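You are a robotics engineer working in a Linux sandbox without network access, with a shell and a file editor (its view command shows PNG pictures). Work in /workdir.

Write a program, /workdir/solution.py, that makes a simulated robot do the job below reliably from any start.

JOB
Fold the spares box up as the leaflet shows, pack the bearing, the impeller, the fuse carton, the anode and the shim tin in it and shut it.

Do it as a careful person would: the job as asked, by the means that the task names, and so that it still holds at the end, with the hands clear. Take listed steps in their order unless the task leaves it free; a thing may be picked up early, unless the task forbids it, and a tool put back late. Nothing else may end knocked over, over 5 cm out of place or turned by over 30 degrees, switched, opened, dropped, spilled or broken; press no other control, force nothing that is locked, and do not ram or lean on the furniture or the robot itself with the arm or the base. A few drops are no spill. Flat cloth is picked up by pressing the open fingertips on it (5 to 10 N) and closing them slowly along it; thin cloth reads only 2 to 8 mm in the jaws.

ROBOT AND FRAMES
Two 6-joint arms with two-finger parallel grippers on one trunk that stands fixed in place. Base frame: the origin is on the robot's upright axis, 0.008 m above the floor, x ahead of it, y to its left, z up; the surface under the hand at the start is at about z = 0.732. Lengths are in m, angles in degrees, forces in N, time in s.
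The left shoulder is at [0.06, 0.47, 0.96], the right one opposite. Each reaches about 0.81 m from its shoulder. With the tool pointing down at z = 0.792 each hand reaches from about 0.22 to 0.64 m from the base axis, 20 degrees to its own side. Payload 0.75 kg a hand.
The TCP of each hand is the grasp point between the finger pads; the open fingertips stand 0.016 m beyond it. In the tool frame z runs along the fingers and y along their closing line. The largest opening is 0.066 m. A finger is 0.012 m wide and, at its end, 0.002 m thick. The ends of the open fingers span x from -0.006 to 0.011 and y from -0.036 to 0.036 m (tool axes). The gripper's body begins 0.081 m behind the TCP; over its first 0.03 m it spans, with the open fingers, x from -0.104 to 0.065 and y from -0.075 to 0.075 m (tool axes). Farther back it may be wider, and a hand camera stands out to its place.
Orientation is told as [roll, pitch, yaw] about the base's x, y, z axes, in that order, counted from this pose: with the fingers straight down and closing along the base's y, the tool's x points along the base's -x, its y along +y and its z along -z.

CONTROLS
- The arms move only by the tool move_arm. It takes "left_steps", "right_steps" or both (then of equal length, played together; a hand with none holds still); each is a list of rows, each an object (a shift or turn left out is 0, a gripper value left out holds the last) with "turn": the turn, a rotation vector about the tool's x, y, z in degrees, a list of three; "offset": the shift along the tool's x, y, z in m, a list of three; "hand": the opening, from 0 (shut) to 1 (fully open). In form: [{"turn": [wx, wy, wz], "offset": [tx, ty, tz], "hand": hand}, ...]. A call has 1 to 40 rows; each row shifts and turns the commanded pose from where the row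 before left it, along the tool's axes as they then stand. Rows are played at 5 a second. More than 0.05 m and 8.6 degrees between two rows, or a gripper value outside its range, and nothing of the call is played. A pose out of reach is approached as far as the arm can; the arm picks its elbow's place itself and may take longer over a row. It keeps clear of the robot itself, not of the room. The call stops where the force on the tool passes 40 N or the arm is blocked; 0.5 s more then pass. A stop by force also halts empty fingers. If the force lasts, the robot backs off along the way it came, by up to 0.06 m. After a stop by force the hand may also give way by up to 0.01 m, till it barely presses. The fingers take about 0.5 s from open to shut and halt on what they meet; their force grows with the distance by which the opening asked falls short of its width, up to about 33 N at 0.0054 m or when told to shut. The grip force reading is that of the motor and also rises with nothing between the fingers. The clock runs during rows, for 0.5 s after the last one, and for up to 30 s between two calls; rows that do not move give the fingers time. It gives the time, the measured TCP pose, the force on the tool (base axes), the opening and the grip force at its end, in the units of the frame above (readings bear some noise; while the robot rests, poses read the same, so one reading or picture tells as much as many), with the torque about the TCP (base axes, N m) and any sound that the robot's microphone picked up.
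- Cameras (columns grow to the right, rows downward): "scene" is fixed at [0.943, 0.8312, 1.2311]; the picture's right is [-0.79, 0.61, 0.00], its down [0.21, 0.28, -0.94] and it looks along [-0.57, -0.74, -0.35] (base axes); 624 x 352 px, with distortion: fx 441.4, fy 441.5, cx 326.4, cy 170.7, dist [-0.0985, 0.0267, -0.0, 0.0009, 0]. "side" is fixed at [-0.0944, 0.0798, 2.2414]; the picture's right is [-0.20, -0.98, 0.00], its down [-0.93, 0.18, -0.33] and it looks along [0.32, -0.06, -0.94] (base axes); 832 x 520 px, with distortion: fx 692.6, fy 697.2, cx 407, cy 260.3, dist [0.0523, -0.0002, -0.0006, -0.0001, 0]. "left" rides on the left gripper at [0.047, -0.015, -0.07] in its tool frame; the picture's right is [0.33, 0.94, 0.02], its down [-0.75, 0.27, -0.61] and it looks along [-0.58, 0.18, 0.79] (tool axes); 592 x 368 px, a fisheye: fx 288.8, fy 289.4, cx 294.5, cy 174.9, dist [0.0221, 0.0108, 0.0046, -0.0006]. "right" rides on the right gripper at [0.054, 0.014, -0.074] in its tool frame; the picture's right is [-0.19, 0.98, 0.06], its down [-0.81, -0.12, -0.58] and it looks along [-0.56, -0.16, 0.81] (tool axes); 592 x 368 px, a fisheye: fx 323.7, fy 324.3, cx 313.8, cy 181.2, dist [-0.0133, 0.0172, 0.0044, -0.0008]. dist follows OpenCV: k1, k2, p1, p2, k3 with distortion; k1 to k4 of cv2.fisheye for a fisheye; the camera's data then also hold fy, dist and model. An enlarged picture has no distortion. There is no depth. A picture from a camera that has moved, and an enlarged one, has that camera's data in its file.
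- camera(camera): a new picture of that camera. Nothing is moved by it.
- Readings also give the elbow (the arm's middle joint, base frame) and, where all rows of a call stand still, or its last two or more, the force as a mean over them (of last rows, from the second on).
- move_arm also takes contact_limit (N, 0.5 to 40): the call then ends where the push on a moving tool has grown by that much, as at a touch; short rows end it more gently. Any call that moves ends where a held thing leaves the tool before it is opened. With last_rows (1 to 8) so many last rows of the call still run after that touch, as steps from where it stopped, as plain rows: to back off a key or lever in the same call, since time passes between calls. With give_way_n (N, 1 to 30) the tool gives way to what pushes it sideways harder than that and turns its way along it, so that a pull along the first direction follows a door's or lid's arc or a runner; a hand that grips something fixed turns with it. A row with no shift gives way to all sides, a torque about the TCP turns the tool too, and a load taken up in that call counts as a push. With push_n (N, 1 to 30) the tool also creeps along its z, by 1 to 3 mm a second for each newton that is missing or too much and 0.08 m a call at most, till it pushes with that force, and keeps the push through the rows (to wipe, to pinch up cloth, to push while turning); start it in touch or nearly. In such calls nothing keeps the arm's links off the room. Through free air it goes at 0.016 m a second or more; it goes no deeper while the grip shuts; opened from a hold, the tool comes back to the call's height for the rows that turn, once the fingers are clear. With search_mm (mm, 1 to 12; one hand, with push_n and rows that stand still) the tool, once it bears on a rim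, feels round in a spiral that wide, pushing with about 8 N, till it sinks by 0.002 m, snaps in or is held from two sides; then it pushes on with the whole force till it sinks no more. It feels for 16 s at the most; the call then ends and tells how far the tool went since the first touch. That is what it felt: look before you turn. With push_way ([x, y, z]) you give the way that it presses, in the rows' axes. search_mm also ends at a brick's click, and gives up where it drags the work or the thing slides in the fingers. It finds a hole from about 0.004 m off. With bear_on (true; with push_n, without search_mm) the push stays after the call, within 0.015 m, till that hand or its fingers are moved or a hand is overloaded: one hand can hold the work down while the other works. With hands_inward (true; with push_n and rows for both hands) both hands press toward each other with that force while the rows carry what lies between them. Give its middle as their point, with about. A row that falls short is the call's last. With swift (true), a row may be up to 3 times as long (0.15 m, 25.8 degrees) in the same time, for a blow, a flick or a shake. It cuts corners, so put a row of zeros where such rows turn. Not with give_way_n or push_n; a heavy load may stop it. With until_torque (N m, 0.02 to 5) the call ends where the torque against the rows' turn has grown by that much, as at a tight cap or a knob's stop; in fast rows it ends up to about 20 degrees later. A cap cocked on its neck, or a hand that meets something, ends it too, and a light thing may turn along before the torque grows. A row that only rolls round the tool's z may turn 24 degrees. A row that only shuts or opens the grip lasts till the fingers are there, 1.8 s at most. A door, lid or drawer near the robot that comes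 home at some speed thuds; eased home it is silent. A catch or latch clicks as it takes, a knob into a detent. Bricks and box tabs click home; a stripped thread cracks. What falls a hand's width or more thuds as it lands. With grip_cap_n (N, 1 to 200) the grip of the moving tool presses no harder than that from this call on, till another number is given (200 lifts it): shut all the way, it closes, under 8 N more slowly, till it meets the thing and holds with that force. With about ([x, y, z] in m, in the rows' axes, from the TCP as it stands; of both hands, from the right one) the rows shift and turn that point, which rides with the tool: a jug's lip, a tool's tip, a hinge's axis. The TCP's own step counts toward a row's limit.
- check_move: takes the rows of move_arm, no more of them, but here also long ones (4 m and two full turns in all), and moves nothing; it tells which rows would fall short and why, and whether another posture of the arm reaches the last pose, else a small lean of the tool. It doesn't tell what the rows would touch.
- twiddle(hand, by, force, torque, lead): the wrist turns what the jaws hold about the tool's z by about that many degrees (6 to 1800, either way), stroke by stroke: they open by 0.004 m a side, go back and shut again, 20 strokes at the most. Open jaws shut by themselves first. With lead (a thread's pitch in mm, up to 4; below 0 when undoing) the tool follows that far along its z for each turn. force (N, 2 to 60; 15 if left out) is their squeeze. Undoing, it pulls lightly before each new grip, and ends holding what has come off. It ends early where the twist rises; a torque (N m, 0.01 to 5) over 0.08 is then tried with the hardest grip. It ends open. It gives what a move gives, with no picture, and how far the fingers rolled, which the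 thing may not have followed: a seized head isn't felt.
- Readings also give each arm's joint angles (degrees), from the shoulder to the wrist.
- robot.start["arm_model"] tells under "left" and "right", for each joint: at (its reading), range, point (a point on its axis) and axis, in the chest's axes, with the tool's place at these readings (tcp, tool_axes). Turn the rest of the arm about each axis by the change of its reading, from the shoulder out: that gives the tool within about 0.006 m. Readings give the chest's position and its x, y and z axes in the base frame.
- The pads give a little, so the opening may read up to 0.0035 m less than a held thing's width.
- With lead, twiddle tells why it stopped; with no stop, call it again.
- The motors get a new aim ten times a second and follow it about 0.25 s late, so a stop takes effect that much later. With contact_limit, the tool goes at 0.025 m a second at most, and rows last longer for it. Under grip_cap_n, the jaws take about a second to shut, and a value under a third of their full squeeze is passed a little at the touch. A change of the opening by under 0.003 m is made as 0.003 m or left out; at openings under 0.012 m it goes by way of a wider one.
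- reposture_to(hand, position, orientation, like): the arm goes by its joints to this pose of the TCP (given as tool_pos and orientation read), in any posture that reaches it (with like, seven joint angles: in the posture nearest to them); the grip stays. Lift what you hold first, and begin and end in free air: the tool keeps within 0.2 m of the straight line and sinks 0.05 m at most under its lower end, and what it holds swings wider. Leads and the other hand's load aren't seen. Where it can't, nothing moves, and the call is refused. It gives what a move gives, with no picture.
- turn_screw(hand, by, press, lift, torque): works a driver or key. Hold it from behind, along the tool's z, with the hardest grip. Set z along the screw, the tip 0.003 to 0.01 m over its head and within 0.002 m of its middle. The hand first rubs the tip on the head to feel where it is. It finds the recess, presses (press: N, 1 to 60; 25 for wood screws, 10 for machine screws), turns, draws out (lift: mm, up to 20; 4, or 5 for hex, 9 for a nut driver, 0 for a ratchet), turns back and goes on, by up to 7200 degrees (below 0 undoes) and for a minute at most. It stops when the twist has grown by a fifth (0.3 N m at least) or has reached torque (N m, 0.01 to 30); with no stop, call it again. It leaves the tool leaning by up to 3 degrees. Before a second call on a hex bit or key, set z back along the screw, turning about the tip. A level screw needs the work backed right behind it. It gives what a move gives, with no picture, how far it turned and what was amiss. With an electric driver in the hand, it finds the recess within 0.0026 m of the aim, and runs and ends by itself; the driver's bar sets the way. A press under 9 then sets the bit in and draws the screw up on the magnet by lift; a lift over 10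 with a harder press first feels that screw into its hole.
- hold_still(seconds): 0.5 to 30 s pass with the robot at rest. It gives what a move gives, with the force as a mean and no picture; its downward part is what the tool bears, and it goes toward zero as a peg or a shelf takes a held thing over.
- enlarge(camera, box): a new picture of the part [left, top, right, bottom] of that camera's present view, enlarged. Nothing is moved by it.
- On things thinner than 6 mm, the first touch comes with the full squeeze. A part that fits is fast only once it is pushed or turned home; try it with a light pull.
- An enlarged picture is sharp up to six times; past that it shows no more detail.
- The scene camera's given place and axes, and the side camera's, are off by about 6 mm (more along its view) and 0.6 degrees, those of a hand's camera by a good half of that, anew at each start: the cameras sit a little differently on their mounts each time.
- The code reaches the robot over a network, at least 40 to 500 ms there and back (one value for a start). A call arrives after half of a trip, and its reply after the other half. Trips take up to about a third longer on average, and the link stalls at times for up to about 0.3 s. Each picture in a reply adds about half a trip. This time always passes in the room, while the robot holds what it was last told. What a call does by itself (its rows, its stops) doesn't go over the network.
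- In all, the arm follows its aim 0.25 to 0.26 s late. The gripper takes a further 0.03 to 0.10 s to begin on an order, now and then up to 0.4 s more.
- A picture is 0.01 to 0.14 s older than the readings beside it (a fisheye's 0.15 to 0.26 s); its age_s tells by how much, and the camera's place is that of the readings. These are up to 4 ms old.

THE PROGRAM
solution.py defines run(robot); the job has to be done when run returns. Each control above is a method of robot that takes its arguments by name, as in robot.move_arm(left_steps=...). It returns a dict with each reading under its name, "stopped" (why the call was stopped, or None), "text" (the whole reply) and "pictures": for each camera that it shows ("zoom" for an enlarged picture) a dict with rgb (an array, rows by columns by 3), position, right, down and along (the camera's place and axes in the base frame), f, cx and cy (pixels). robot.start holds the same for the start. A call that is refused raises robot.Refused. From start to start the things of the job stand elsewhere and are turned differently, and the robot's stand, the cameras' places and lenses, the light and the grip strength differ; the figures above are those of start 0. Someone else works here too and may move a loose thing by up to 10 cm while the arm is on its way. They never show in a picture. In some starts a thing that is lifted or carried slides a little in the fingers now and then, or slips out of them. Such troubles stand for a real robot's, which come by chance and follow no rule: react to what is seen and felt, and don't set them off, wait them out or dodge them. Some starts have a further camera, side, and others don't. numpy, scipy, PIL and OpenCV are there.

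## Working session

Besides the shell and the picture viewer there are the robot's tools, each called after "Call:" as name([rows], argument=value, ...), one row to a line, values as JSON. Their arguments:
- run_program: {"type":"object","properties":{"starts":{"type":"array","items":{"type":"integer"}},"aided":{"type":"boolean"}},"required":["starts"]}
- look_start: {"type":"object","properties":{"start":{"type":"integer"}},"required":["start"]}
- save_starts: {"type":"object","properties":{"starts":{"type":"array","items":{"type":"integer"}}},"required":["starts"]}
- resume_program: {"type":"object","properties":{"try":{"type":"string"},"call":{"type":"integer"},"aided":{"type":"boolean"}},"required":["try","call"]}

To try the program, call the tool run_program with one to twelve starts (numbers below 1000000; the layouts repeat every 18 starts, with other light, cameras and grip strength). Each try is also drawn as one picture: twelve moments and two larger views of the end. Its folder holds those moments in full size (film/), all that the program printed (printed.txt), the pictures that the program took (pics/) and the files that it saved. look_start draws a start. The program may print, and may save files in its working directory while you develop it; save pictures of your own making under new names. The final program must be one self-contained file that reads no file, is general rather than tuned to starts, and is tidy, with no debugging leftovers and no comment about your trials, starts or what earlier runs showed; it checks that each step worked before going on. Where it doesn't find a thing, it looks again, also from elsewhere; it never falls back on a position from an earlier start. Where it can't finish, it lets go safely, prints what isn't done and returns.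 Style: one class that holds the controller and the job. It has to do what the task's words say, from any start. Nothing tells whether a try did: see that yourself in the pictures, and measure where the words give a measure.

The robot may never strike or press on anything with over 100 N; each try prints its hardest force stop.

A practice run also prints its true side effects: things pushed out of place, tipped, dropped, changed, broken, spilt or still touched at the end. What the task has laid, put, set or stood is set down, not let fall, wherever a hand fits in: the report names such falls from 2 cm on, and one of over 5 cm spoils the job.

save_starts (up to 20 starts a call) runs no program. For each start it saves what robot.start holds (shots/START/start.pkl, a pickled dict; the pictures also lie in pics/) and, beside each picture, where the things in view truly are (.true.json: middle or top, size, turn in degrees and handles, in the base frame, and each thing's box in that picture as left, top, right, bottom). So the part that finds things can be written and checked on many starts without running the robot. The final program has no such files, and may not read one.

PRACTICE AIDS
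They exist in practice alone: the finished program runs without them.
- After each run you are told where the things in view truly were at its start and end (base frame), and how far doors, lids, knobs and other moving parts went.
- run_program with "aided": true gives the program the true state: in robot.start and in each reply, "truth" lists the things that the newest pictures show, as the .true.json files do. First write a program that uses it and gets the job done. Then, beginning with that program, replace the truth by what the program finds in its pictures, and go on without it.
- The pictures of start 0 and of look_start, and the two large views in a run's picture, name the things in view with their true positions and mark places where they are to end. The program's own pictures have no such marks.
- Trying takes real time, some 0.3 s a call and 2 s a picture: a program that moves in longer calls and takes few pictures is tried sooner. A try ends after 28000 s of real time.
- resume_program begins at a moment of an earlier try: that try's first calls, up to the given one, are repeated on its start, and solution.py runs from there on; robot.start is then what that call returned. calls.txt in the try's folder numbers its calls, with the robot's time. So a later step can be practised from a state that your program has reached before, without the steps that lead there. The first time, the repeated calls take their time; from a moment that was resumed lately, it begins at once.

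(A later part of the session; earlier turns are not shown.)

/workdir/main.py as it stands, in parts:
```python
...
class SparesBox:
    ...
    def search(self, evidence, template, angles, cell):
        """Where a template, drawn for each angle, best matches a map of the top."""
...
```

Call:
run_program(starts=[301,36,53,126,37], aided=true)

```text
start 301: the program ran to its end; ended at 1714 s after 606 calls; force stops 0; side effects: none; picture: runs/093_start301/film.png
truly, at the start (base frame, m): spares box middle [0.388, -0.189, 0.745], turned -4.0 degrees; bearing middle [0.538, -0.44, 0.753], turned -27.0 degrees; spares box inside top [0.388, -0.188, 0.746], turned -4.0 degrees; impeller middle [0.658, 0.22, 0.754], turned -86.0 degrees; fuse carton middle [0.41, -0.539, 0.753], turned -35.0 degrees; anode middle [0.701, -0.474, 0.753], turned -44.0 degrees; shim tin middle [0.553, 0.212, 0.753], turned 143.0 degrees; spares box lid middle [0.401, 0.017, 0.745], turned to 0.0 degrees (shut 90.0, open 0.0); spares box left lid wing middle [0.291, 0.028, 0.745], turned to 0.0 degrees (shut 90.0, open 0.0); spares box lid flap middle [0.407, 0.114, 0.745], turned to 0.0 degrees (shut 90.0, open 0.0); spares box back wall middle [0.394, -0.083, 0.745], turned to -0.0 degrees (shut 90.0, open 0.0); spares box left back ear middle [0.274, -0.076, 0.745], turned to 0.0 degrees (shut 90.0, open 0.0); spares box inner wall middle [0.377, -0.351, 0.745], turned to -0.0 degrees (shut 90.0, open 0.0); spares box right lid wing middle [0.512, 0.013, 0.745], turned to 0.0 degrees (shut 90.0, open 0.0); spares box wall top middle [0.379, -0.323, 0.745], turned to -0.0 degrees (shut 90.0, open 0.0); spares box front wall middle [0.381, -0.295, 0.745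], turned to -0.0 degrees (shut 90.0, open 0.0)
truly, at the end (base frame, m): spares box middle [0.374, -0.116, 0.745], turned 3.0 degrees; bearing middle [0.324, -0.155, 0.756], turned -13.0 degrees; spares box inside top [0.374, -0.114, 0.746], turned 3.0 degrees; impeller middle [0.324, -0.088, 0.757], turned 153.0 degrees; fuse carton middle [0.426, -0.146, 0.756], turned -15.0 degrees; anode middle [0.376, -0.122, 0.756], turned -87.0 degrees; shim tin middle [0.421, -0.085, 0.756], turned -166.0 degrees; spares box wall top middle [0.378, -0.194, 0.794], turned to 89.0 degrees (shut 90.0, open 0.0); spares box left front ear middle [0.311, -0.197, 0.769], turned to 89.6 degrees (shut 90.0, open 0.0); spares box front wall middle [0.378, -0.198, 0.769], turned to 89.4 degrees (shut 90.0, open 0.0); spares box inner wall middle [0.377, -0.19, 0.77], turned to 90.2 degrees (shut 90.0, open 0.0); spares box lid flap middle [0.377, -0.186, 0.773], turned to 86.8 degrees (shut 90.0, open 0.0); spares box right front ear middle [0.444, -0.191, 0.769], turned to 89.6 degrees (shut 90.0, open 0.0); spares box left lid wing middle [0.283, -0.116, 0.774], turned to 92.7 degrees (shut 90.0, open 0.0); spares box left side middle [0.278, -0.12, 0.769], turned to 90.4 degrees (shut 90.0, open 0.0); spares box lid middle [0.373, -0.109, 0.793], turned to 92.9 degrees (shut 90.0, open 0.0)
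truly, parts that move: spares box lid turns from 90 (shut) to 0 (open) degrees: 0 at the start, -3.3 to 92.9 on the way, 92.9 at the end; spares box left lid wing turns from 90 (shut) to 0 (open) degrees: 0 at the start, -0.1 to 172 on the way, 92.7 at the end; spares box lid flap turns from 90 (shut) to 0 (open) degrees: 0 at the start, -41.4 to 104.9 on the way, 86.8 at the end; spares box back wall turns from 90 (shut) to 0 (open) degrees: -0 at the start, -0.2 to 90.7 on the way, 87.4 at the end; spares box left back ear turns from 90 (shut) to 0 (open) degrees: 0 at the start, -37.2 to 172 on the way, 89.5 at the end; spares box inner wall turns from 90 (shut) to 0 (open) degrees: -0 at the start, -1.1 to 111 on the way, 90.2 at the end; spares box right lid wing turns from 90 (shut) to 0 (open) degrees: 0 at the start, 0 to 172 on the way, 93 at the end; spares box wall top turns from 90 (shut) to 0 (open) degrees: -0 at the start, -0 to 96.8 on the way, 89 at the end
DONE

start 36: the program ran to its end; ended at 1707 s after 602 calls; force stops 0; side effects: none; picture: runs/093_start36/film.png
truly, at the start (base frame, m): spares box middle [0.324, -0.24, 0.751], turned 0.0 degrees; bearing middle [0.648, 0.09, 0.759], turned 98.0 degrees; spares box inside top [0.324, -0.239, 0.752], turned 0.0 degrees; impeller middle [0.565, -0.542, 0.76], turned -150.0 degrees; fuse carton middle [0.34, -0.56, 0.759], turned -85.0 degrees; anode middle [0.478, -0.434, 0.759], turned 122.0 degrees; shim tin middle [0.453, 0.301, 0.759], turned -106.0 degrees; spares box inner wall middle [0.325, -0.402, 0.751], turned to -0.0 degrees (shut 90.0, open 0.0); spares box wall top middle [0.325, -0.375, 0.751], turned to -0.0 degrees (shut 90.0, open 0.0);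 spares box front wall middle [0.325, -0.347, 0.751], turned to -0.0 degrees (shut 90.0, open 0.0); spares box right front ear middle [0.446, -0.347, 0.751], turned to -0.0 degrees (shut 90.0, open 0.0); spares box left front ear middle [0.204, -0.349, 0.751], turned to -0.0 degrees (shut 90.0, open 0.0); spares box right side middle [0.445, -0.24, 0.751], turned to 0.0 degrees (shut 90.0, open 0.0); spares box left side middle [0.203, -0.241, 0.751], turned to 0.0 degrees (shut 90.0, open 0.0); leaflet middle [0.601, -0.191, 0.882], turned -96.0 degrees; spares box back wall middle [0.323, -0.134, 0.751], turned to -0.0 degrees (shut 90.0, open 0.0)
truly, at the end (base frame, m): spares box middle [0.395, -0.065, 0.751], turned 2.0 degrees; bearing middle [0.396, -0.063, 0.762], turned 31.0 degrees; spares box inside top [0.395, -0.063, 0.752], turned 2.0 degrees; impeller middle [0.345, -0.101, 0.763], turned -163.0 degrees; fuse carton middle [0.347, -0.029, 0.762], turned 152.0 degrees; anode middle [0.447, -0.101, 0.762], turned 93.0 degrees; shim tin middle [0.44, -0.024, 0.762], turned 71.0 degrees; spares box wall top middle [0.398, -0.143, 0.8], turned to 89.9 degrees (shut 90.0, open 0.0); spares box left front ear middle [0.331, -0.146, 0.775], turned to 89.6 degrees (shut 90.0, open 0.0); spares box front wall middle [0.398, -0.147, 0.775], turned to 89.4 degrees (shut 90.0, open 0.0); spares box inner wall middle [0.398, -0.139, 0.776], turned to 89.3 degrees (shut 90.0, open 0.0); spares box lid flap middle [0.398, -0.135, 0.78], turned to 87.2 degrees (shut 90.0, open 0.0); spares box right front ear middle [0.465, -0.141, 0.775], turned to 89.6 degrees (shut 90.0, open 0.0); leaflet middle [0.602, -0.191, 0.882], turned -96.0 degrees; spares box left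 lid wing middle [0.304, -0.064, 0.781], turned to 93.7 degrees (shut 90.0, open 0.0); spares box left side middle [0.299, -0.068, 0.775], turned to 90.1 degrees (shut 90.0, open 0.0)
truly, parts that move: spares box inner wall turns from 90 (shut) to 0 (open) degrees: -0 at the start, -0 to 110 on the way, 89.3 at the end; spares box wall top turns from 90 (shut) to 0 (open) degrees: -0 at the start, -0 to 96 on the way, 89.9 at the end; spares box front wall turns from 90 (shut) to 0 (open) degrees: -0 at the start, -0.1 to 91.5 on the way, 89.4 at the end; spares box right front ear turns from 90 (shut) to 0 (open) degrees: -0 at the start, -3 to 172 on the way, 89.6 at the end; spares box left front ear turns from 90 (shut) to 0 (open) degrees: -0 at the start, -11.1 to 172 on the way, 89.6 at the end; spares box right side turns from 90 (shut) to 0 (open) degrees: 0 at the start, 0 to 136 on the way, 90 at the end; spares box left side turns from 90 (shut) to 0 (open) degrees: 0 at the start, 0 to 139.9 on the way, 90.1 at the end; spares box back wall turns from 90 (shut) to 0 (open) degrees: -0 at the start, -0.1 to 90.7 on the way, 87.4 at the end
DONE

start 53: the program ran to its end; ended at 2874 s after 1061 calls; force stops 1, the hardest at 40 N; side effects: sb shims was dropped, not set down; shim tin was let fall 8 cm into its place; picture: runs/093_start53/film.png
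truly, at the start (base frame, m): spares box middle [0.376, -0.005, 0.732], turned 34.0 degrees; bearing middle [0.573, -0.204, 0.741], turned -115.0 degrees; spares box inside top [0.375, -0.004, 0.734], turned 34.0 degrees; impeller middle [0.519, -0.247, 0.741], turned 106.0 degrees; fuse carton middle [0.298, 0.371, 0.741], turned 139.0 degrees; anode middle [0.687, -0.178, 0.74], turned 86.0 degrees; shim tin middle [0.43, 0.346, 0.741], turned 0.0 degrees; spares box left front ear middle [0.337, -0.162, 0.732], turned to -0.0 degrees (shut 90.0, open 0.0); spares box back wall middle [0.316, 0.083, 0.732], turned to -0.0 degrees (shut 90.0, open 0.0); spares box lid middle [0.259, 0.166, 0.732], turned to 0.0 degrees (shut 90.0, open 0.0); spares box left side middle [0.276, -0.073, 0.732], turned to 0.0 degrees (shut 90.0, open 0.0); spares box right lid wing middle [0.349, 0.231, 0.732], turned to 0.0 degrees (shut 90.0, open 0.0); spares box right back ear middle [0.416, 0.15, 0.732], turned to 0.0 degrees (shut 90.0, open 0.0); spares box front wall middle [0.436, -0.093, 0.732], turned to -0.0 degrees (shut 90.0, open 0.0); spares box wall top middle [0.452, -0.116, 0.732], turned to -0.0 degrees (shut 90.0, open 0.0); spares box inner wall middle [0.467, -0.139, 0.732], turned to -0.0 degrees (shut 90.0, open 0.0)
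truly, at the end (base frame, m): spares box middle [0.414, -0.045, 0.732], turned 22.0 degrees; bearing middle [0.345, -0.063, 0.744], turned 124.0 degrees; spares box inside top [0.413, -0.043, 0.734], turned 22.0 degrees; impeller middle [0.33, -0.022, 0.744], turned 80.0 degrees; fuse carton middle [0.382, 0.007, 0.744], turned 20.0 degrees; anode middle [0.39, -0.038, 0.743], turned 71.0 degrees; shim tin middle [0.464, -0.063, 0.744], turned 13.0 degrees; spares box lid flap middle [0.44, -0.108, 0.797], turned to 91.7 degrees (shut 90.0, open 0.0); spares box wall top middle [0.444, -0.117, 0.781], turned to 90.0 degrees (shut 90.0, open 0.0); spares box back wall middle [0.382, 0.032, 0.757], turned to 86.2 degrees (shut 90.0, open 0.0); spares box front wall middle [0.445, -0.12, 0.757], turned to 89.4 degrees (shut 90.0, open 0.0); spares box inner wall middle [0.442, -0.114, 0.757], turned to 89.2 degrees (shut 90.0, open 0.0); spares box right back ear middle [0.448, 0.054, 0.757], turned to 89.3 degrees (shut 90.0, open 0.0); spares box lid middle [0.41, -0.035, 0.799], turned to 80.4 degrees (shut 90.0, open 0.0); spares box right front ear middle [0.506, -0.092, 0.757], turned to 89.6 degrees (shut 90.0, open 0.0); spares box left front ear middle [0.381, -0.143, 0.757], turned to 89.6 degrees (shut 90.0, open 0.0)
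truly, parts that move: spares box left front ear turns from 90 (shut) to 0 (open) degrees: -0 at the start, -27.9 to 172 on the way, 89.6 at the end; spares box back wall turns from 90 (shut) to 0 (open) degrees: -0 at the start, -1.5 to 90.9 on the way, 86.2 at the end; spares box lid turns from 90 (shut) to 0 (open) degrees: 0 at the start, -2.5 to 80.9 on the way, 80.4 at the end; spares box left side turns from 90 (shut) to 0 (open) degrees: 0 at the start, 0 to 146.9 on the way, 89.6 at the end; spares box right lid wing turns from 90 (shut) to 0 (open) degrees: 0 at the start, -0.2 to 172 on the way, 91.2 at the end; spares box right back ear turns from 90 (shut) to 0 (open) degrees: 0 at the start, -7.7 to 172 on the way, 89.3 at the end; spares box front wall turns from 90 (shut) to 0 (open) degrees: -0 at the start, -0.1 to 91.3 on the way, 89.4 at the end; spares box wall top turns from 90 (shut) to 0 (open) degrees: -0 at the start, -0 to 97.4 on the way, 90 at the end
1 stopped in row 1 (left hand): the force on th
16 the right hand does not reach
16 the anode is not to be seen
16 the anode is not to be seen
17 stopped in row 15 (right hand): the arm was b
18 the left hand does not reach
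18 the left hand does not reach
18 the left hand does not reach
18 the left hand does not reach
18 the flap has not gone in
gave up

start 126: the program ran to its end; ended at 2328 s after 833 calls; force stops 0; side effects: none; picture: runs/093_start126/film.png
truly, at the start (base frame, m): spares box middle [0.359, -0.493, 0.74], turned 0.0 degrees; bearing middle [0.683, -0.162, 0.749], turned 98.0 degrees; spares box inside top [0.359, -0.491, 0.742], turned 0.0 degrees; impeller middle [0.6, -0.794, 0.749], turned -150.0 degrees; fuse carton middle [0.375, -0.813, 0.749], turned -85.0 degrees; anode middle [0.513, -0.687, 0.748], turned 122.0 degrees; shim tin middle [0.488, 0.048, 0.749], turned -106.0 degrees; spares box lid flap middle [0.357, -0.189, 0.74], turned to 0.0 degrees (shut 90.0, open 0.0); spares box left side middle [0.238, -0.494, 0.74], turned to 0.0 degrees (shut 90.0, open 0.0); spares box back wall middle [0.358, -0.387, 0.74], turned to -0.0 degrees (shut 90.0, open 0.0); spares box front wall middle [0.36, -0.599, 0.74], turned to -0.0 degrees (shut 90.0, open 0.0); spares box left back ear middle [0.237, -0.388, 0.74], turned to 0.0 degrees (shut 90.0, open 0.0); spares box left lid wing middle [0.247, -0.283, 0.74], turned to 0.0 degrees (shut 90.0, open 0.0); spares box left front ear middle [0.239, -0.601, 0.74], turned to -0.0 degrees (shut 90.0, open 0.0); spares box wall top middle [0.36, -0.627, 0.74], turned to -0.0 degrees (shut 90.0, open 0.0); spares box lid middle [0.358, -0.286, 0.74], turned to 0.0 degrees (shut 90.0, open 0.0)
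truly, at the end (base frame, m): spares box middle [0.36, -0.106, 0.74], turned 17.0 degrees; bearing middle [0.323, -0.153, 0.752], turned 27.0 degrees; spares box inside top [0.36, -0.105, 0.742], turned 17.0 degrees; impeller middle [0.304, -0.089, 0.752], turned 62.0 degrees; fuse carton middle [0.413, -0.115, 0.752], turned -57.0 degrees; anode middle [0.356, -0.101, 0.751], turned -71.0 degrees; shim tin middle [0.396, -0.06, 0.752], turned -55.0 degrees; spares box left front ear middle [0.32, -0.201, 0.764], turned to 89.6 degrees (shut 90.0, open 0.0); spares box wall top middle [0.384, -0.181, 0.789], turned to 89.7 degrees (shut 90.0, open 0.0); spares box front wall middle [0.385, -0.184, 0.765], turned to 89.4 degrees (shut 90.0, open 0.0); spares box inner wall middle [0.382, -0.177, 0.765], turned to 89.5 degrees (shut 90.0, open 0.0); spares box lid flap middle [0.381, -0.173, 0.767], turned to 86.6 degrees (shut 90.0, open 0.0); spares box left side middle [0.268, -0.135, 0.765], turned to 90.8 degrees (shut 90.0, open 0.0); spares box left lid wing middle [0.272, -0.129, 0.77], turned to 92.3 degrees (shut 90.0, open 0.0); spares box right front ear middle [0.448, -0.161, 0.765], turned to 89.6 degrees (shut 90.0, open 0.0); leaflet middle [0.639, -0.443, 0.871], turned -96.0 degrees
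truly, parts that move: spares box lid flap turns from 90 (shut) to 0 (open) degrees: 0 at the start, -41.2 to 104.4 on the way, 86.6 at the end; spares box left side turns from 90 (shut) to 0 (open) degrees: 0 at the start, 0 to 144.8 on the way, 90.8 at the end; spares box back wall turns from 90 (shut) to 0 (open) degrees: -0 at the start, -0.2 to 90.7 on the way, 87.5 at the end; spares box front wall turns from 90 (shut) to 0 (open) degrees: -0 at the start, -0.1 to 91.4 on the way, 89.4 at the end; spares box left back ear turns from 90 (shut) to 0 (open) degrees: 0 at the start, -23.1 to 172 on the way, 89.5 at the end; spares box left lid wing turns from 90 (shut) to 0 (open) degrees: 0 at the start, 0 to 172 on the way, 92.3 at the end; spares box left front ear turns from 90 (shut) to 0 (open) degrees: -0 at the start, -23.2 to 172 on the way, 89.6 at the end; spares box wall top turns from 90 (shut) to 0 (open) degrees: -0 at the start, -0 to 97.5 on the way, 89.7 at the end
17 stopped in row 7 (right hand): the held thing
DONE

start 37: the program ran to its end; ended at 1857 s after 590 calls; force stops 0; side effects: none; picture: runs/093_start37/film.png
truly, at the start (base frame, m): spares box middle [0.324, -0.109, 0.733], turned 26.0 degrees; bearing middle [0.451, -0.32, 0.742], turned -23.0 degrees; spares box inside top [0.323, -0.107, 0.735], turned 26.0 degrees; impeller middle [0.601, -0.328, 0.742], turned 121.0 degrees; fuse carton middle [0.415, 0.225, 0.742], turned -125.0 degrees; anode middle [0.569, 0.244, 0.741], turned 123.0 degrees; shim tin middle [0.487, -0.412, 0.742], turned -52.0 degrees; spares box right back ear middle [0.387, 0.039, 0.733], turned to 0.0 degrees (shut 90.0, open 0.0); spares box back wall middle [0.278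, -0.013, 0.733], turned to -0.0 degrees (shut 90.0, open 0.0); spares box right lid wing middle [0.333, 0.129, 0.733], turned to 0.0 degrees (shut 90.0, open 0.0); spares box right side middle [0.433, -0.056, 0.733], turned to 0.0 degrees (shut 90.0, open 0.0); spares box lid middle [0.234, 0.078, 0.733], turned to -0.0 degrees (shut 90.0, open 0.0); spares box inner wall middle [0.394, -0.254, 0.733], turned to -0.0 degrees (shut 90.0, open 0.0); spares box wall top middle [0.382, -0.23, 0.733], turned to -0.0 degrees (shut 90.0, open 0.0); spares box front wall middle [0.37, -0.205, 0.733], turned to -0.0 degrees (shut 90.0, open 0.0); spares box left back ear middle [0.169, -0.066, 0.733], turned to 0.0 degrees (shut 90.0, open 0.0)
truly, at the end (base frame, m): spares box middle [0.386, -0.101, 0.733], turned 3.0 degrees; bearing middle [0.334, -0.14, 0.745], turned -28.0 degrees; spares box inside top [0.386, -0.1, 0.735], turned 3.0 degrees; impeller middle [0.334, -0.068, 0.745], turned 168.0 degrees; fuse carton middle [0.436, -0.07, 0.745], turned -72.0 degrees; anode middle [0.387, -0.102, 0.744], turned 139.0 degrees; shim tin middle [0.436, -0.138, 0.745], turned -56.0 degrees; spares box wall top middle [0.391, -0.18, 0.782], turned to 89.5 degrees (shut 90.0, open 0.0); spares box left front ear middle [0.324, -0.183, 0.757], turned to 89.6 degrees (shut 90.0, open 0.0); spares box front wall middle [0.391, -0.183, 0.758], turned to 89.4 degrees (shut 90.0, open 0.0); spares box inner wall middle [0.39, -0.176, 0.758], turned to 89.7 degrees (shut 90.0, open 0.0); spares box lid flap middle [0.39, -0.172, 0.757], turned to 85.4 degrees (shut 90.0, open 0.0); spares box right front ear middle [0.458, -0.176, 0.758], turned to 89.6 degrees (shut 90.0, open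 0.0); spares box left side middle [0.29, -0.107, 0.758], turned to 90.4 degrees (shut 90.0, open 0.0); spares box left lid wing middle [0.296, -0.102, 0.761], turned to 94.6 degrees (shut 90.0, open 0.0); spares box lid middle [0.386, -0.094, 0.78], turned to 94.3 degrees (shut 90.0, open 0.0)
truly, parts that move: spares box right back ear turns from 90 (shut) to 0 (open) degrees: 0 at the start, -8.9 to 172 on the way, 89.5 at the end; spares box back wall turns from 90 (shut) to 0 (open) degrees: -0 at the start, -0 to 90.8 on the way, 87.6 at the end; spares box right lid wing turns from 90 (shut) to 0 (open) degrees: 0 at the start, -0.3 to 172 on the way, 94.3 at the end; spares box right side turns from 90 (shut) to 0 (open) degrees: 0 at the start, 0 to 138.9 on the way, 89.5 at the end; spares box lid turns from 90 (shut) to 0 (open) degrees: -0 at the start, -2 to 94.3 on the way, 94.3 at the end; spares box inner wall turns from 90 (shut) to 0 (open) degrees: -0 at the start, -1 to 110.6 on the way, 89.7 at the end; spares box wall top turns from 90 (shut) to 0 (open) degrees: -0 at the start, -0 to 96.9 on the way, 89.5 at the end; spares box front wall turns from 90 (shut) to 0 (open) degrees: -0 at the start, -0.1 to 91.4 on the way, 89.4 at the end
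DONE
```

```bash
cd /workdir && for k in 301 36 126 37; do echo == $k; grep -E "MISLAY|STOWED|FAIL" runs/093_start$k/log.txt | awk -F'|' '{print (NF>1? substr($1,1,18) " .." $NF : $0)}' | cut -c1-150; done; echo; awk '/MARK s15/,/MARK s17/' runs/093_start53/log.txt | grep -v "view/travel\|^DET" | cut -c1-170 | head -120
```

```text
== 301
MISLAY bearing
STOWED bearing b [-27. -12.  74.  59.] true [-28. -11.  75.  58.]
STOWED impeller b  .. i [-23.  54.  75.  -2.] true [-22.  57.  74.  -5.]
MISLAY fuse carton
STOWED fuse carton .. f [ 75.  -3. -24.  66.] true [ 74.  -5. -23.  69.]
STOWED anode b [-2 .. a [19. 21. 14. 32.] true [18. 21. 13. 31.]
STOWED fuse carton .. f [ 84.  -6. -19.  59.] true [ 84.  -5. -19.  58.]
STOWED shim tin b  .. s [ 74.  49. -30.  -5.] true [ 71.  51. -27.  -7.]
== 36
STOWED bearing b [24. 24. 23. 23.] true [24. 24. 23. 23.]
MISLAY impeller
STOWED impeller b  .. i [-27.  -9.  79.  61.] true [-25.  -7.  77.  59.]
STOWED fuse carton .. f [-14.  69.  82.  -7.] true [-13.  69.  80.  -8.]
MISLAY anode
STOWED anode b [24 .. a [ 67. -11. -37.  64.] true [ 66. -11. -36.  63.]
STOWED shim tin b  .. s [ 70.  57. -26. -13.] true [ 68.  62. -24. -18.]
== 126
MISLAY bearing
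STOWED bearing b [-26.  -9.  73.  56.] true [-26.  -9.  73.  56.]
STOWED impeller b  .. i [-23.  61.  75.  -9.] true [-22.  59.  74.  -7.]
MISLAY fuse carton
STOWED fuse carton .. f [ 76.   1. -25.  63.] true [ 74.  -0. -23.  64.]
STOWED anode b [-2 .. a [14. 32. 16. 21.] true [14. 33. 18. 19.]
STOWED shim tin b  .. s [ 73.  52. -29.  -8.] true [ 69.  56. -25. -12.]
FAIL 17 stopped in row 7 (right hand): the held thing left the tool; the commanded pose is now the measured one
STOWED fuse carton .. f [ 76.   8. -26.  56.] true [ 74.   9. -22.  55.]
== 37
MISLAY bearing
STOWED bearing b [-31. -12.  78.  59.] true [-31. -11.  78.  58.]
STOWED impeller b  .. i [-27.  62.  79. -10.] true [-24.  62.  76. -10.]
STOWED fuse carton .. f [ 77.  58. -27.   5.] true [ 77.  60. -26.   4.]
STOWED anode b [-3 .. a [30. 26. 28. 32.] true [30. 28. 28. 30.]
MISLAY shim tin
STOWED shim tin b  .. s [ 68. -20. -24.  64.] true [ 69. -18. -25.  62.]

MARK s15 540 t=1447 real=1610
541 l park/travel [-66 448 276] w66 N0 P-0  @2,-6,-3,-1
542 r approach/travel [ 256 -141   78] w66 N0 P-1  @2,-6,-3,-1
544 r approach/approach [ 301 -137   36] w66 N0 P-3  @2,-6,-3,-1
546 r stow/transfer [ 301 -134   11] w66 N0 P-5  @2,-6,-3,-1
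547 r stow/transfer [ 302 -134   11] w66 N0 P-5  @2,-6,-3,-1
548 r transfer/grip [ 302 -133   11] w52 N27 P-6  @2,-6,-3,-1
549 r stow/transfer [ 299 -135   35] w52 N27 P-8  @2,-6,-3,-1
550 r travel/anchor [ 298 -135   38] w0 N0 P0  @2,-6,-3,-1
551 r transfer/travel [ 46 -16  76] w52 N26 P-4  @2,-6,-3,-1
552 r transfer/travel [ 2 -6 85] w52 N27 P-3  @2,-6,-3,-1
553 r stow/transfer [ 6  2 30] w52 N26 P14 iw90 wt89 @6,-2,-3,1
554 r transfer/grip [ 6  2 30] w61 N0 P13  @6,-2,-3,1 right hand out of reach, approached as far as the arm can: row 1 (row 1: the arm can't take that pose from this post
FAIL 16 the right hand does not reach
556 r let_go/rise [ 5  1 67] w61 N0 P-13  @6,-2,-3,1
557 r travel/anchor [ 3 -1 72] w0 N0 P0  @6,-2,-3,1
563 LOOK q0.96 1s [0 0 0] 
566 r park/travel [-106 -355  275] w66 N0 P2  @1,-4,-3,-0
567 l travel/anchor [-59 448 276] w0 N0 P0  @1,-4,-3,-0
SEEK True 2 ['shim tin', 'anode']
570 l park/travel [-60 445 276] w66 N0 P5  @1,-4,-3,-0
571 r approach/travel [ 3 -2 84] w66 N0 P-0  @1,-4,-3,-0
573 r approach/approach [ 1  1 28] w56 N0 P2  @1,-4,-3,-0
575 r approach/rise [ 1  3 75] w56 N0 P0  @1,-4,-3,-0
578 r park/travel [-107 -355  275] w66 N0 P5  @1,-4,-3,-0
581 l park/travel [-61 445 276] w66 N0 P13  @1,-4,-3,-0
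584 r park/travel [-106 -355  276] w66 N0 P6  @1,-4,-3,-0
589 l travel/anchor [-142  176  189] w0 N0 P0  @1,-4,-3,-0
590 l park/travel [-60 448 276] w66 N0 P12  @1,-4,-3,-0
599 r park/travel [-104 -354  275] w66 N0 P-6  @1,-4,-3,-0
600 l travel/anchor [-61 448 276] w0 N0 P0  @1,-4,-3,-0
603 l park/travel [-60 445 274] w66 N0 P-0  @1,-4,-3,-0
606 r park/travel [-107 -357  276] w66 N0 P8  @1,-4,-3,-0
611 l park/travel [-60 445 276] w66 N0 P14  @1,-4,-3,-0
622 r park/travel [-106 -354  274] w66 N0 P3  @1,-4,-3,-0
627 l park/travel [-58 445 274] w66 N0 P-5  @1,-4,-3,-0
638 r park/travel [-107 -356  274] w66 N0 P6  @1,-4,-3,-0
641 l park/travel [-58 446 277] w66 N0 P12  @1,-4,-3,-0
647 r travel/anchor [ 332 -296  142] w0 N0 P0  @1,-4,-3,-0
650 r park/travel [-106 -353  277] w66 N0 P3  @1,-4,-3,-0
653 l park/travel [-61 446 274] w66 N0 P7  @1,-4,-3,-0
658 r park/travel [  -4 -368  295] w66 N0 P6  @1,-4,-3,-0
659 r park/travel [-107 -355  275] w66 N0 P10  @1,-4,-3,-0
SEEK False 35 ['shim tin']
FAIL 16 the anode is not to be seen
671 r travel/anchor [ 63  29 195] w0 N0 P0  @1,-4,-3,-0
675 LOOK q0.96 1s [0 0 0] 
676 l travel/anchor [ 40 662 183] w0 N0 P0  @1,-5,-3,-0
677 l park/travel [-60 444 275] w66 N0 P10  @1,-5,-3,-0
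686 r park/travel [-105 -354  275] w66 N0 P1  @1,-5,-3,-0
695 l park/travel [-60 445 274] w66 N0 P10  @1,-5,-3,-0
700 r park/travel [-107 -353  274] w66 N0 P10  @1,-5,-3,-0
705 l park/travel [-58 447 276] w66 N0 P6  @1,-5,-3,-0
721 r park/travel [-105 -354  276] w66 N0 P-3  @1,-5,-3,-0
722 l travel/anchor [-57 447 277] w0 N0 P0  @1,-5,-3,-0
729 l park/travel [-59 446 277] w66 N0 P11  @1,-5,-3,-0
737 r park/travel [-107 -356  276] w66 N0 P7  @1,-5,-3,-0
740 l park/travel [-59 447 276] w66 N0 P7  @1,-5,-3,-0
747 r park/travel [-108 -354  275] w66 N0 P7  @1,-5,-3,-0
752 l park/travel [-59 445 278] w66 N0 P13  @1,-5,-3,-0
757 r park/travel [-108 -354  274] w66 N0 P12  @1,-5,-3,-0
758 r park/travel [-109 -355  274] w66 N0 P13  @1,-5,-3,-0
SEEK False 35 ['shim tin']
FAIL 16 the anode is not to be seen
770 LOOK q0.96 1s [ 0 -1  0] 
771 l park/travel [-58 445 277] w66 N0 P8  @1,-4,-3,-0
774 r park/travel [-108 -354  274] w66 N0 P7  @1,-4,-3,-0
SEEK True 2 ['shim tin', 'anode']
777 l park/travel [-62 447 276] w66 N0 P17  @1,-4,-3,-0
778 r approach/travel [-1 -1 87] w66 N0 P5  @1,-4,-3,-0
780 r approach/approach [ 1  1 27] w56 N0 P-2  @1,-4,-3,-0
782 r approach/rise [ 1  2 75] w56 N0 P1  @1,-4,-3,-0
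785 r park/travel [-106 -356  274] w66 N0 P-0  @1,-4,-3,-0
788 l park/travel [-60 446 276] w66 N0 P10  @1,-4,-3,-0
793 r park/travel [-105 -356  275] w66 N0 P-0  @1,-4,-3,-0
798 l park/travel [-59 446 275] w66 N0 P2  @1,-4,-3,-0
807 r park/travel [-106 -354  274] w66 N0 P3  @1,-4,-3,-0
810 l park/travel [-58 446 275] w66 N0 P2  @1,-4,-3,-0
SEEK True 12 ['shim tin', 'anode']
813 r travel/anchor [ 144 -261  178] w0 N0 P0  @1,-4,-3,-0
814 r approach/travel [ 63 -71 124] w66 N0 P2  @1,-4,-3,-0
815 r approach/travel [ 3  0 84] w66 N0 P-3  @1,-4,-3,-0
817 r approach/approach [ 2 -2 28] w56 N0 P3  @1,-4,-3,-0
819 r stow/transfer [4 4 4] w56 N0 P1  @1,-4,-3,-0
820 r stow/transfer [4 5 3] w56 N0 P1  @1,-4,-3,-0
821 r transfer/grip [4 6 2] w30 N27 P-1  @1,-4,-3,-0
822 r stow/transfer [ 3  4 33] w30 N27 P-1  @1,-4,-3,-0
823 r transfer/travel [ 2  0 79] w30 N27 P-2  @1,-4,-3,-0
824 r stow/transfer [ 0 -3  3] w30 N27 P4  @1,-4,-3,-0
825 r transfer/grip [ 0 -3  3] w38 N0 P3  @1,-4,-3,-0
826 r stow/transfer [ 3 -1 71] w38 N0 P-0  @1,-4,-3,-0
829 r travel/anchor [ 62  54 197] w0 N0 P0  @1,-4,-3,-0
833 LOOK q0.96 1s [ 1 -1  0] 
STOWED anode b [-27. -13.  74.  60.] true [-27. -13.  74.  60.] | i [-24.  56.  76.  -4.] true [-21.  56.  73.  -4.] | f [ 82.  60. -21.   7.] true [ 81.  59. -21.   8.] 
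MARK s16 833 t=2236 real=2307
834 r park/travel [-107 -355  277] w66 N0 P4  @0,-4,-3,-0
835 l approach/travel [ 73 423  74] w66 N0 P-1  @0,-4,-3,-0
837 l approach/approach [ 59 385  31] w66 N0 P4  @0,-4,-3,-0
MISLAY shim tin
839 l stow/transfer [ 64 383   5] w66 N0 P0  @0,-4,-3,-0
840 l stow/transfer [ 64 383   4] w66 N0 P-0  @0,-4,-3,-0
841 l transfer/grip [ 65 384   4] w42 N13 P-0  @0,-4,-3,-0
842 l stow/transfer [ 64 383  37] w42 N12 P1  @0,-4,-3,-0
843 l transfer/travel [  9 377 263] w42 N12 P2  @0,-4,-3,-0
844 l transfer/travel [ 49 -52  80] w42 N12 P3  @0,-4,-3,-0
845 l stow/transfer [ 50 -55   8] w42 N13 P-0  @0,-4,-3,-0
846 l transfer/grip [ 52 -56   8] w52 N0 P-1  @0,-5,-3,-0
847 l stow/transfer [ 55 -51  73] w52 N0 P-2  @0,-5,-3,-0
850 l travel/anchor [ 44  47 186] w0 N0 P0  @0,-5,-3,-0
854 LOOK q0.90 1s [ 1 -1  0] 
STOWED shim tin b [-28. -15.  75.  62.] true [-27. -12.  74.  59.] | i [-24.  56.  76.  -4.] true [-21.  56.  73.  -4.] | f [ 82.  58. -20.   9.] true [ 81.  59. -20.   8
855 l park/travel [-61 448 275] w66 N0 P1  @0,-4,-3,-0
856 r approach/travel [ 62 -57  85] w66 N0 P4  @0,-4,-3,-0
858 r approach/approach [ 48 -50  30] w66 N0 P8  @0,-4,-3,-0
860 r stow/transfer [ 50 -47   5] w66 N0 P2  @1,-3,-3,-0
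861 r stow/transfer [ 50 -47   3] w66 N0 P3  @1,-3,-3,-0
862 r transfer/grip [ 51 -48   3] w52 N12 P0  @-0,2,-3,1
863 r stow/transfer [ 48 -49  26] w53 N12 P-11  @-1,1,12,1 tilt8
864 r transfer/travel [ 59 -47  99] w56 N0 P-13 nbe88 @17,-2,-3,25 stopped in row 15 (right hand): the arm was blocked (hand on something outside); the commanded pose is 
865 l let_go/grip [-62 448 278] w66 N0 P16  @17,-2,-3,25
```

```bash
cd /workdir && python3 - <<'E'
import glob,re
n=0
for f in sorted(glob.glob('runs/0[789]*/log.txt')):
    L=open(f).read().split('\n')
    for a,b in zip(L,L[1:]):
        if re.search(r'/transfer \[',a) and 'transfer/grip' in b and not re.search(r' N0 ',a):
            m=re.search(r'\[\s*(-?\d+)\s+(-?\d+)\s+(-?\d+)\] w(\d+) N(\d+) P(-?\d+)',a); v=list(map(int,m.groups())); n+=1
            if v[2]>9 or v[5]>11: print(f[5:-8],a[:70])
print(n)
E
grep -n -B1 -A32 "^def balls" src/a_head.py; grep -n -A14 "^HAND_BALLS\|^FINGER_BALLS\|^BODY" src/a_head.py | head -40; grep -n -A26 "^def likeness" src/a_strokes.py; awk '/STOWED shim/,/MARK s17/' runs/093_start126/log.txt | grep -v "view/travel\|^DET" | cut -c1-110 | head -24
```

```text
070_start10 575 l pack/transfer [52 30 10] w42 N15 P5 fbe87 @4,-0,-1,-0
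070_start11 625 l pack/transfer [50 28 12] w30 N23 P4 fbe86 @-4,0,-1,0
070_start13 651 l pack/transfer [51 29 10] w43 N15 P2 fbe86 @0,-6,-2,-0
070_start21 127 l set_aside/transfer [211 395  12] w46 N24 P6  @-1,2,-0,1
070_start21 141 l set_aside/transfer [193 355  13] w30 N23 P3  @-1,2,-0,1
070_start21 503 l pack/transfer [-51  36  11] w47 N19 P11  @1,1,-0,1
070_start22 556 l pack/transfer [50 28 11] w30 N28 P2 fbe86 @-4,3,-1,-0
070_start33 539 r pack/transfer [ 56 -36  12] w43 N12 P3  @-2,-3,-3,-0
072_start36 457 l pack/transfer [ 5 -3 10] w46 N24 P2  @3,7,-1,2
072_start37 517 l pack/transfer [51 32 10] w37 N7 P5 fbe87 @-4,4,-3,-0
072_start37 535 l pack/transfer [ 2 -2 10] w30 N23 P4  @-4,3,-3,0
072_start38 580 l pack/transfer [51 27 14] w51 N8 P4 fbe86 @4,-1,-2,1
072_start38 633 r pack/transfer [ 9  4 12] w52 N22 P1  @2,1,-2,-1
072_start41 543 r pack/transfer [ 53 -34  14] w30 N24 P16  @1,-1,-2,-1
072_start42 705 r pack/transfer [ 53 -33  14] w30 N23 P8  @0,7,-3,0
072_start44 523 l pack/transfer [-4 -4 11] w37 N4 P5  @3,-2,-2,0
072_start44 542 r pack/transfer [ 48 -31  10] w30 N25 P6  @3,-2,-2,0
072_start45 601 l pack/transfer [ 53 -40  11] w42 N14 P-0  @4,1,-1,1
072_start50 598 r pack/transfer [ 51 -31  14] w30 N24 P12  @2,3,-4,1
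072_start50 618 l pack/transfer [54 28 14] w43 N14 P5 fbe84 @2,3,-4,1
072_start51 502 l pack/transfer [51 27 12] w30 N23 P4 fbe87 @-3,-1,-1,-0
072_start51 521 r pack/transfer [ 57 -35  13] w43 N12 P7  @-3,-2,-1,-0
072_start53 579 r pack/transfer [ 4  4 11] w52 N26 P6  @0,-4,-2,-0
076_start100 490 l pack/transfer [-48  33  10] w51 N8 P6  @2,0,-2,0
076_start100 546 l pack/transfer [49 30 10] w43 N12 P5 fbe86 @3,1,-2,0
076_start105 620 r pack/transfer [54 41 13] w43 N12 P6  @-2,-2,-2,-0
076_start111 185 l set_aside/transfer [212 393  11] w46 N22 P3  @0,0,-2,0
076_start111 198 l set_aside/transfer [192 356  11] w30 N24 P6  @0,0,-2,0
076_start111 547 l pack/transfer [-51  37  12] w46 N23 P10  @1,-2,-2,0
076_start55 562 l pack/transfer [ 3 -2 11] w30 N22 P2  @-5,4,-2,0
083_start126 603 r pack/transfer [ 4  5 13] w46 N20 P9  @5,5,-1,0
083_start126 682 l pack/transfer [50 31 10] w43 N13 P3 fbe86 @5,5,-1,0
083_start144 712 l pack/transfer [54 29 14] w42 N13 P4 fbe86 @2,6,-2,1
083_start54 706 r pack/transfer [ 4  8 15] w46 N25 P9  @6,5,-2,1
083_start54 726 r pack/transfer [-50 -35  10] w51 N8 P6  @6,4,-2,1
085_start100 513 l pack/transfer [-52  28  12] w51 N8 P4 nbe86 @2,1,-2,-0
085_start100 569 l pack/transfer [51 30 10] w43 N14 P4 fbe86 @2,1,-2,1
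085_start104 578 l pack/transfer [52 28 15] w43 N13 P6 fbe86 @2,2,-3,1
085_start139 471 l pack/transfer [-53  29  12] w51 N9 P8 nbe87 @1,-5,-3,-1
085_start139 509 r pack/transfer [ 0  3 10] w30 N19 P2  @2,-5,-3,-1
085_start54 606 r pack/transfer [ 4  5 15] w46 N24 P10  @-5,8,-2,0
085_start54 664 r pack/transfer [ 52 -32  15] w30 N27 P14  @4,4,-2,1
085_start57 577 l pack/transfer [55 30 14] w30 N22 P5  @-0,-0,-2,0
090_start56 549 r set_aside/transfer [ -15 -236   13] w52 N27 P3  @4,3,-1,0
091_start56 549 r set_aside/transfer [ -14 -236   13] w52 N27 P2  @4,3,-1,0
091_start56 582 r pack/transfer [ 52 -31  15] w43 N13 P-0  @3,2,-1,0
093_start126 630 r set_aside/transfer [-166 -482   13] w46 N23 P7  @5,4,-2,1
093_start126 722 l stow/transfer [53 29 10] w42 N14 P2 fbe86 @7,4,-2,1
093_start301 471 l stow/transfer [-53  28  12] w51 N8 P5 nbe86 @1,-7,-2,-1
093_start301 509 r stow/transfer [ 2 -7 11] w30 N21 P9  @1,-6,-2,-1
093_start36 506 r stow/transfer [-51  41  10] w37 N5 P2  @3,7,-1,1
093_start36 525 r stow/transfer [ 49 -34  15] w30 N24 P11  @3,6,-1,1
093_start37 485 l stow/transfer [54 27 14] w37 N6 P2 fbe86 @-4,4,-3,1
093_start53 553 r stow/transfer [ 6  2 30] w52 N26 P14 iw90 wt89 @6,-2,-3,1
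232
178-
179:def balls(hand, q, opening, loaded=False):
180-    """Centres and radii of balls round the fingers (the first eight), the hand, the forearm and a held spare."""
181-    elbow, _, pose = links(hand, q)
182-    finger = FINGER_BALLS + [0, opening / 2, 0, 0]
183-    lens = [(-52, 15 if hand == RIGHT else -15, 102, 22)]
184-    groups = [(pose, np.vstack([finger, finger * [1, -1, 1, 1], HAND_BALLS, lens])), (elbow, FOREARM_BALLS)]
185-    if loaded:
186-        groups.append((at(*np.moveaxis(pose[..., :3, 3], -1, 0)), LOAD_BALLS))
187-    return (np.concatenate([apply(frame, group[:, :3]) for frame, group in groups], -2),
188-            np.concatenate([group[:, 3] for _, group in groups]))
189-
190-
191-# ---------------------------------------------------------------- the blank
192-
193-def mirrored(half):
194-    return half + [(-x, y) for x, y in half[::-1]]
195-
196-
197-def blank_panels():
198-    """name: parent, its crease (x, y, direction in which the panel leaves it), convex pieces of its outline."""
199-    tab = [(35.5, -180), (71, -180), (71, -184.8), (69, -187.4), (37.2, -187.4), (35.5, -184.8)]
200-    panels = {
201-        "base": (None, (0, 0, 0), [mirrored([(96.6, -81.8), (96.6, 81.7)])]),
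202-        "front wall": ("base", (0, -81.8, -90), [mirrored([(98.1, -131.7), (98.1, -81.8)])]),
203-        "wall top": ("front wall", (0, -130.6, -90), [mirrored([(94.2, -137.4), (94.2, -130.6)])]),
204-        "inner wall": ("wall top", (0, -137.4, -90),
205-                       [mirrored([(90.8, -184.8), (93.6, -137.4)]), tab, [(-x, y) for x, y in tab]]),
206-        "back wall": ("base", (0, 81.7, 90), [mirrored([(96.7, 81.7), (96.7, 131.7)])]),
207-        "lid": ("back wall", (0, 130.9, 90), [mirrored([(93, 130.9), (93, 284.8)])]),
208-        "flap": ("lid", (0, 283.8, 90), [mirrored([(87, 283.8), (75.4, 324)])])}
209-    for g, name in SIDES.items():
210-        def flip(outline):
211-            return [[(g * x, y) for x, y in outline]]
128:FINGER_BALLS = np.array([(0, 1, 4, 4), (2, 5, 18, 8), (4, 10, 35, 12), (7, 14, 60, 17)])
129:HAND_BALLS = np.array([(x, y, 101, 9) for x in (-7, 15) for y in (-66, 66)]
130-                      + [(4, y, 111, 20) for y in (-55, -28, 0, 28, 55)]
131-                      + [(4, 0, 141, 33), (4, 0, 181, 30), (86, 0, 121, 32), (49, 0, 131, 22)])
132-FOREARM_BALLS = np.array([(0, 0, z, 33) for z in range(FOREARM, 0, -50)])
133-LOAD_BALLS = np.array([(x, y, 5, 14) for x in (-16, 16) for y in (-16, 16)])
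134-TIP_CORNERS = [(-3.5, 34.7 * g, 0) for g in SIDES]  # the corners of the open fingers that stand out in their pictures
135-FINGER_HULL = np.array([(-5, -1, -1), (6, -1, -1), (-5, 2, -1), (6, 2, -1), (-12, 3, 50), (-12, 25, 50),
136-                        (24, 3, 50), (24, 25, 50), (-20, 4, 72), (-20, 28, 72), (28, 4, 72), (28, 28, 72)])
137-
138-
139-def links(hand, q):
140-    """Frames of the elbow, the wrist and the hand for joint angles (..., 6)."""
141-    q = np.moveaxis(q, -1, 0)
142-    elbow = at(*SHOULDER[hand]) @ rz(q[0]) @ ry(q[1]) @ at(*UPPER_ARM) @ ry(q[2])
143-    wrist = elbow @ at(z=FOREARM) @ rz(q[3])
273:def likeness(image, weights, shape, angle, cell, foot):
274-    """How well a spare, turned by that angle, matches a map of tints at each of its cells; 1 at best.
275-
276-    Its darker sides show between its top face and where its foot appears.
277-    """
278-    offsets = cell * np.arange(-(42 // cell), 42 // cell + 1)
279-    points = np.stack(np.broadcast_arrays(offsets, offsets[:, None], 0), -1)
280-    face, mask = np.zeros(points.shape) + GROUND, np.zeros(points.shape[:2])
281-    for depth, (length, width, radius, direction, tint) in product(np.linspace(1, 0, 6), shape.face):
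282-        half = np.array([length, width]) - radius
283-        distance = beyond(apply(rz(-angle - direction), points - depth * foot)[..., :2], -half, half) - radius
284-        face += np.clip(.5 - distance / 3, 0, 1)[..., None] * (tint - face - (.7 * (depth > 0), 0, 0))
285-        mask = np.maximum(mask, np.clip(3 - distance / 2, 0, 1))
286-    mask /= mask.sum()
287-    face = (face - np.tensordot(mask, face, 2)) * weights
288-    image = cv2.GaussianBlur((image * weights).astype("f4"), (0, 0), 1 / cell)
289-    common = sum(cv2.filter2D(image[..., i], -1, mask * face[..., i]) for i in range(3))
290-    variance = cv2.filter2D((image ** 2).sum(2), -1, mask) - (cv2.filter2D(image, -1, mask) ** 2).sum(2)
291-    return 2 * common / (variance + np.sum(mask * (face ** 2).sum(2)))
292-
293-
294-def grasp(heading, pitch, roll=0):
295-    """Hand pose in the frame of a spare, whose origin lies under its middle, with x along its length.
296-
297-    At the flattest pitch, which serves the edge of the arm's reach, the fingertips keep higher and end at the middle.
298-    """
299-    height, depth = (15, 0) if abs(pitch) > 45 else (12, 7 - np.abs(roll) / 2.5)
STOWED shim tin b [-25. -12.  72.  59.] true [-26.  -9.  73.  56.] | i [-24.  57.  76.  -5.] true [-22.  58.  
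731 l park/travel [109 513 269] w66 N0 P2  @6,2,-2,1
732 r approach/travel [ 30 -40  89] w66 N0 P1  @6,2,-2,1
734 r approach/approach [ 49 -35  36] w66 N0 P2  @6,2,-2,1
736 r stow/transfer [ 49 -38   9] w66 N0 P1  @6,2,-2,1
737 r stow/transfer [ 49 -38   9] w66 N0 P1  @6,2,-2,1
738 r transfer/grip [ 49 -38   8] w40 N6 P-1  @6,2,-2,1
739 r stow/transfer [ 49 -37  41] w40 N6 P2  @6,2,-2,1
740 r transfer/travel [ 45 -31  77] w40 N6 P3  @6,2,-2,1
741 r stow/transfer [ 46 -32   3] w37 N6 P1  @6,2,-2,1 stopped in row 7 (right hand): the held thing left the 
742 l let_go/grip [109 513 271] w66 N0 P10  @6,2,-2,1
743 r transfer/let_go [ 47 -31  11] w37 N6 P9  @6,2,-2,1
744 r let_go/grip [ 46 -31  12] w61 N0 P10  @6,2,-2,-0
745 r let_go/rise [ 47 -31  85] w61 N0 P14  @6,2,-2,-0
746 r travel/anchor [ 48 -31  86] w0 N0 P0  @6,2,-2,-0
SEEK True 1 ['fuse carton']
FAIL 17 stopped in row 7 (right hand): the held thing left the tool; the commanded pose is now the measured on
755 LOOK q0.94 1s [-1  2  1] 
756 r approach/travel [ 35 -23  84] w66 N0 P-1  @6,4,-2,0
758 r approach/approach [ 47 -30  31] w66 N0 P1  @6,4,-2,0
760 r stow/transfer [ 50 -29   6] w66 N0 P1  @6,4,-2,0
761 r stow/transfer [ 51 -29   5] w66 N0 P2  @6,4,-2,0
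762 r transfer/grip [ 53 -31   3] w37 N5 P-2  @6,4,-2,0
763 r stow/transfer [ 50 -31  34] w37 N5 P-4  @6,4,-2,0
```

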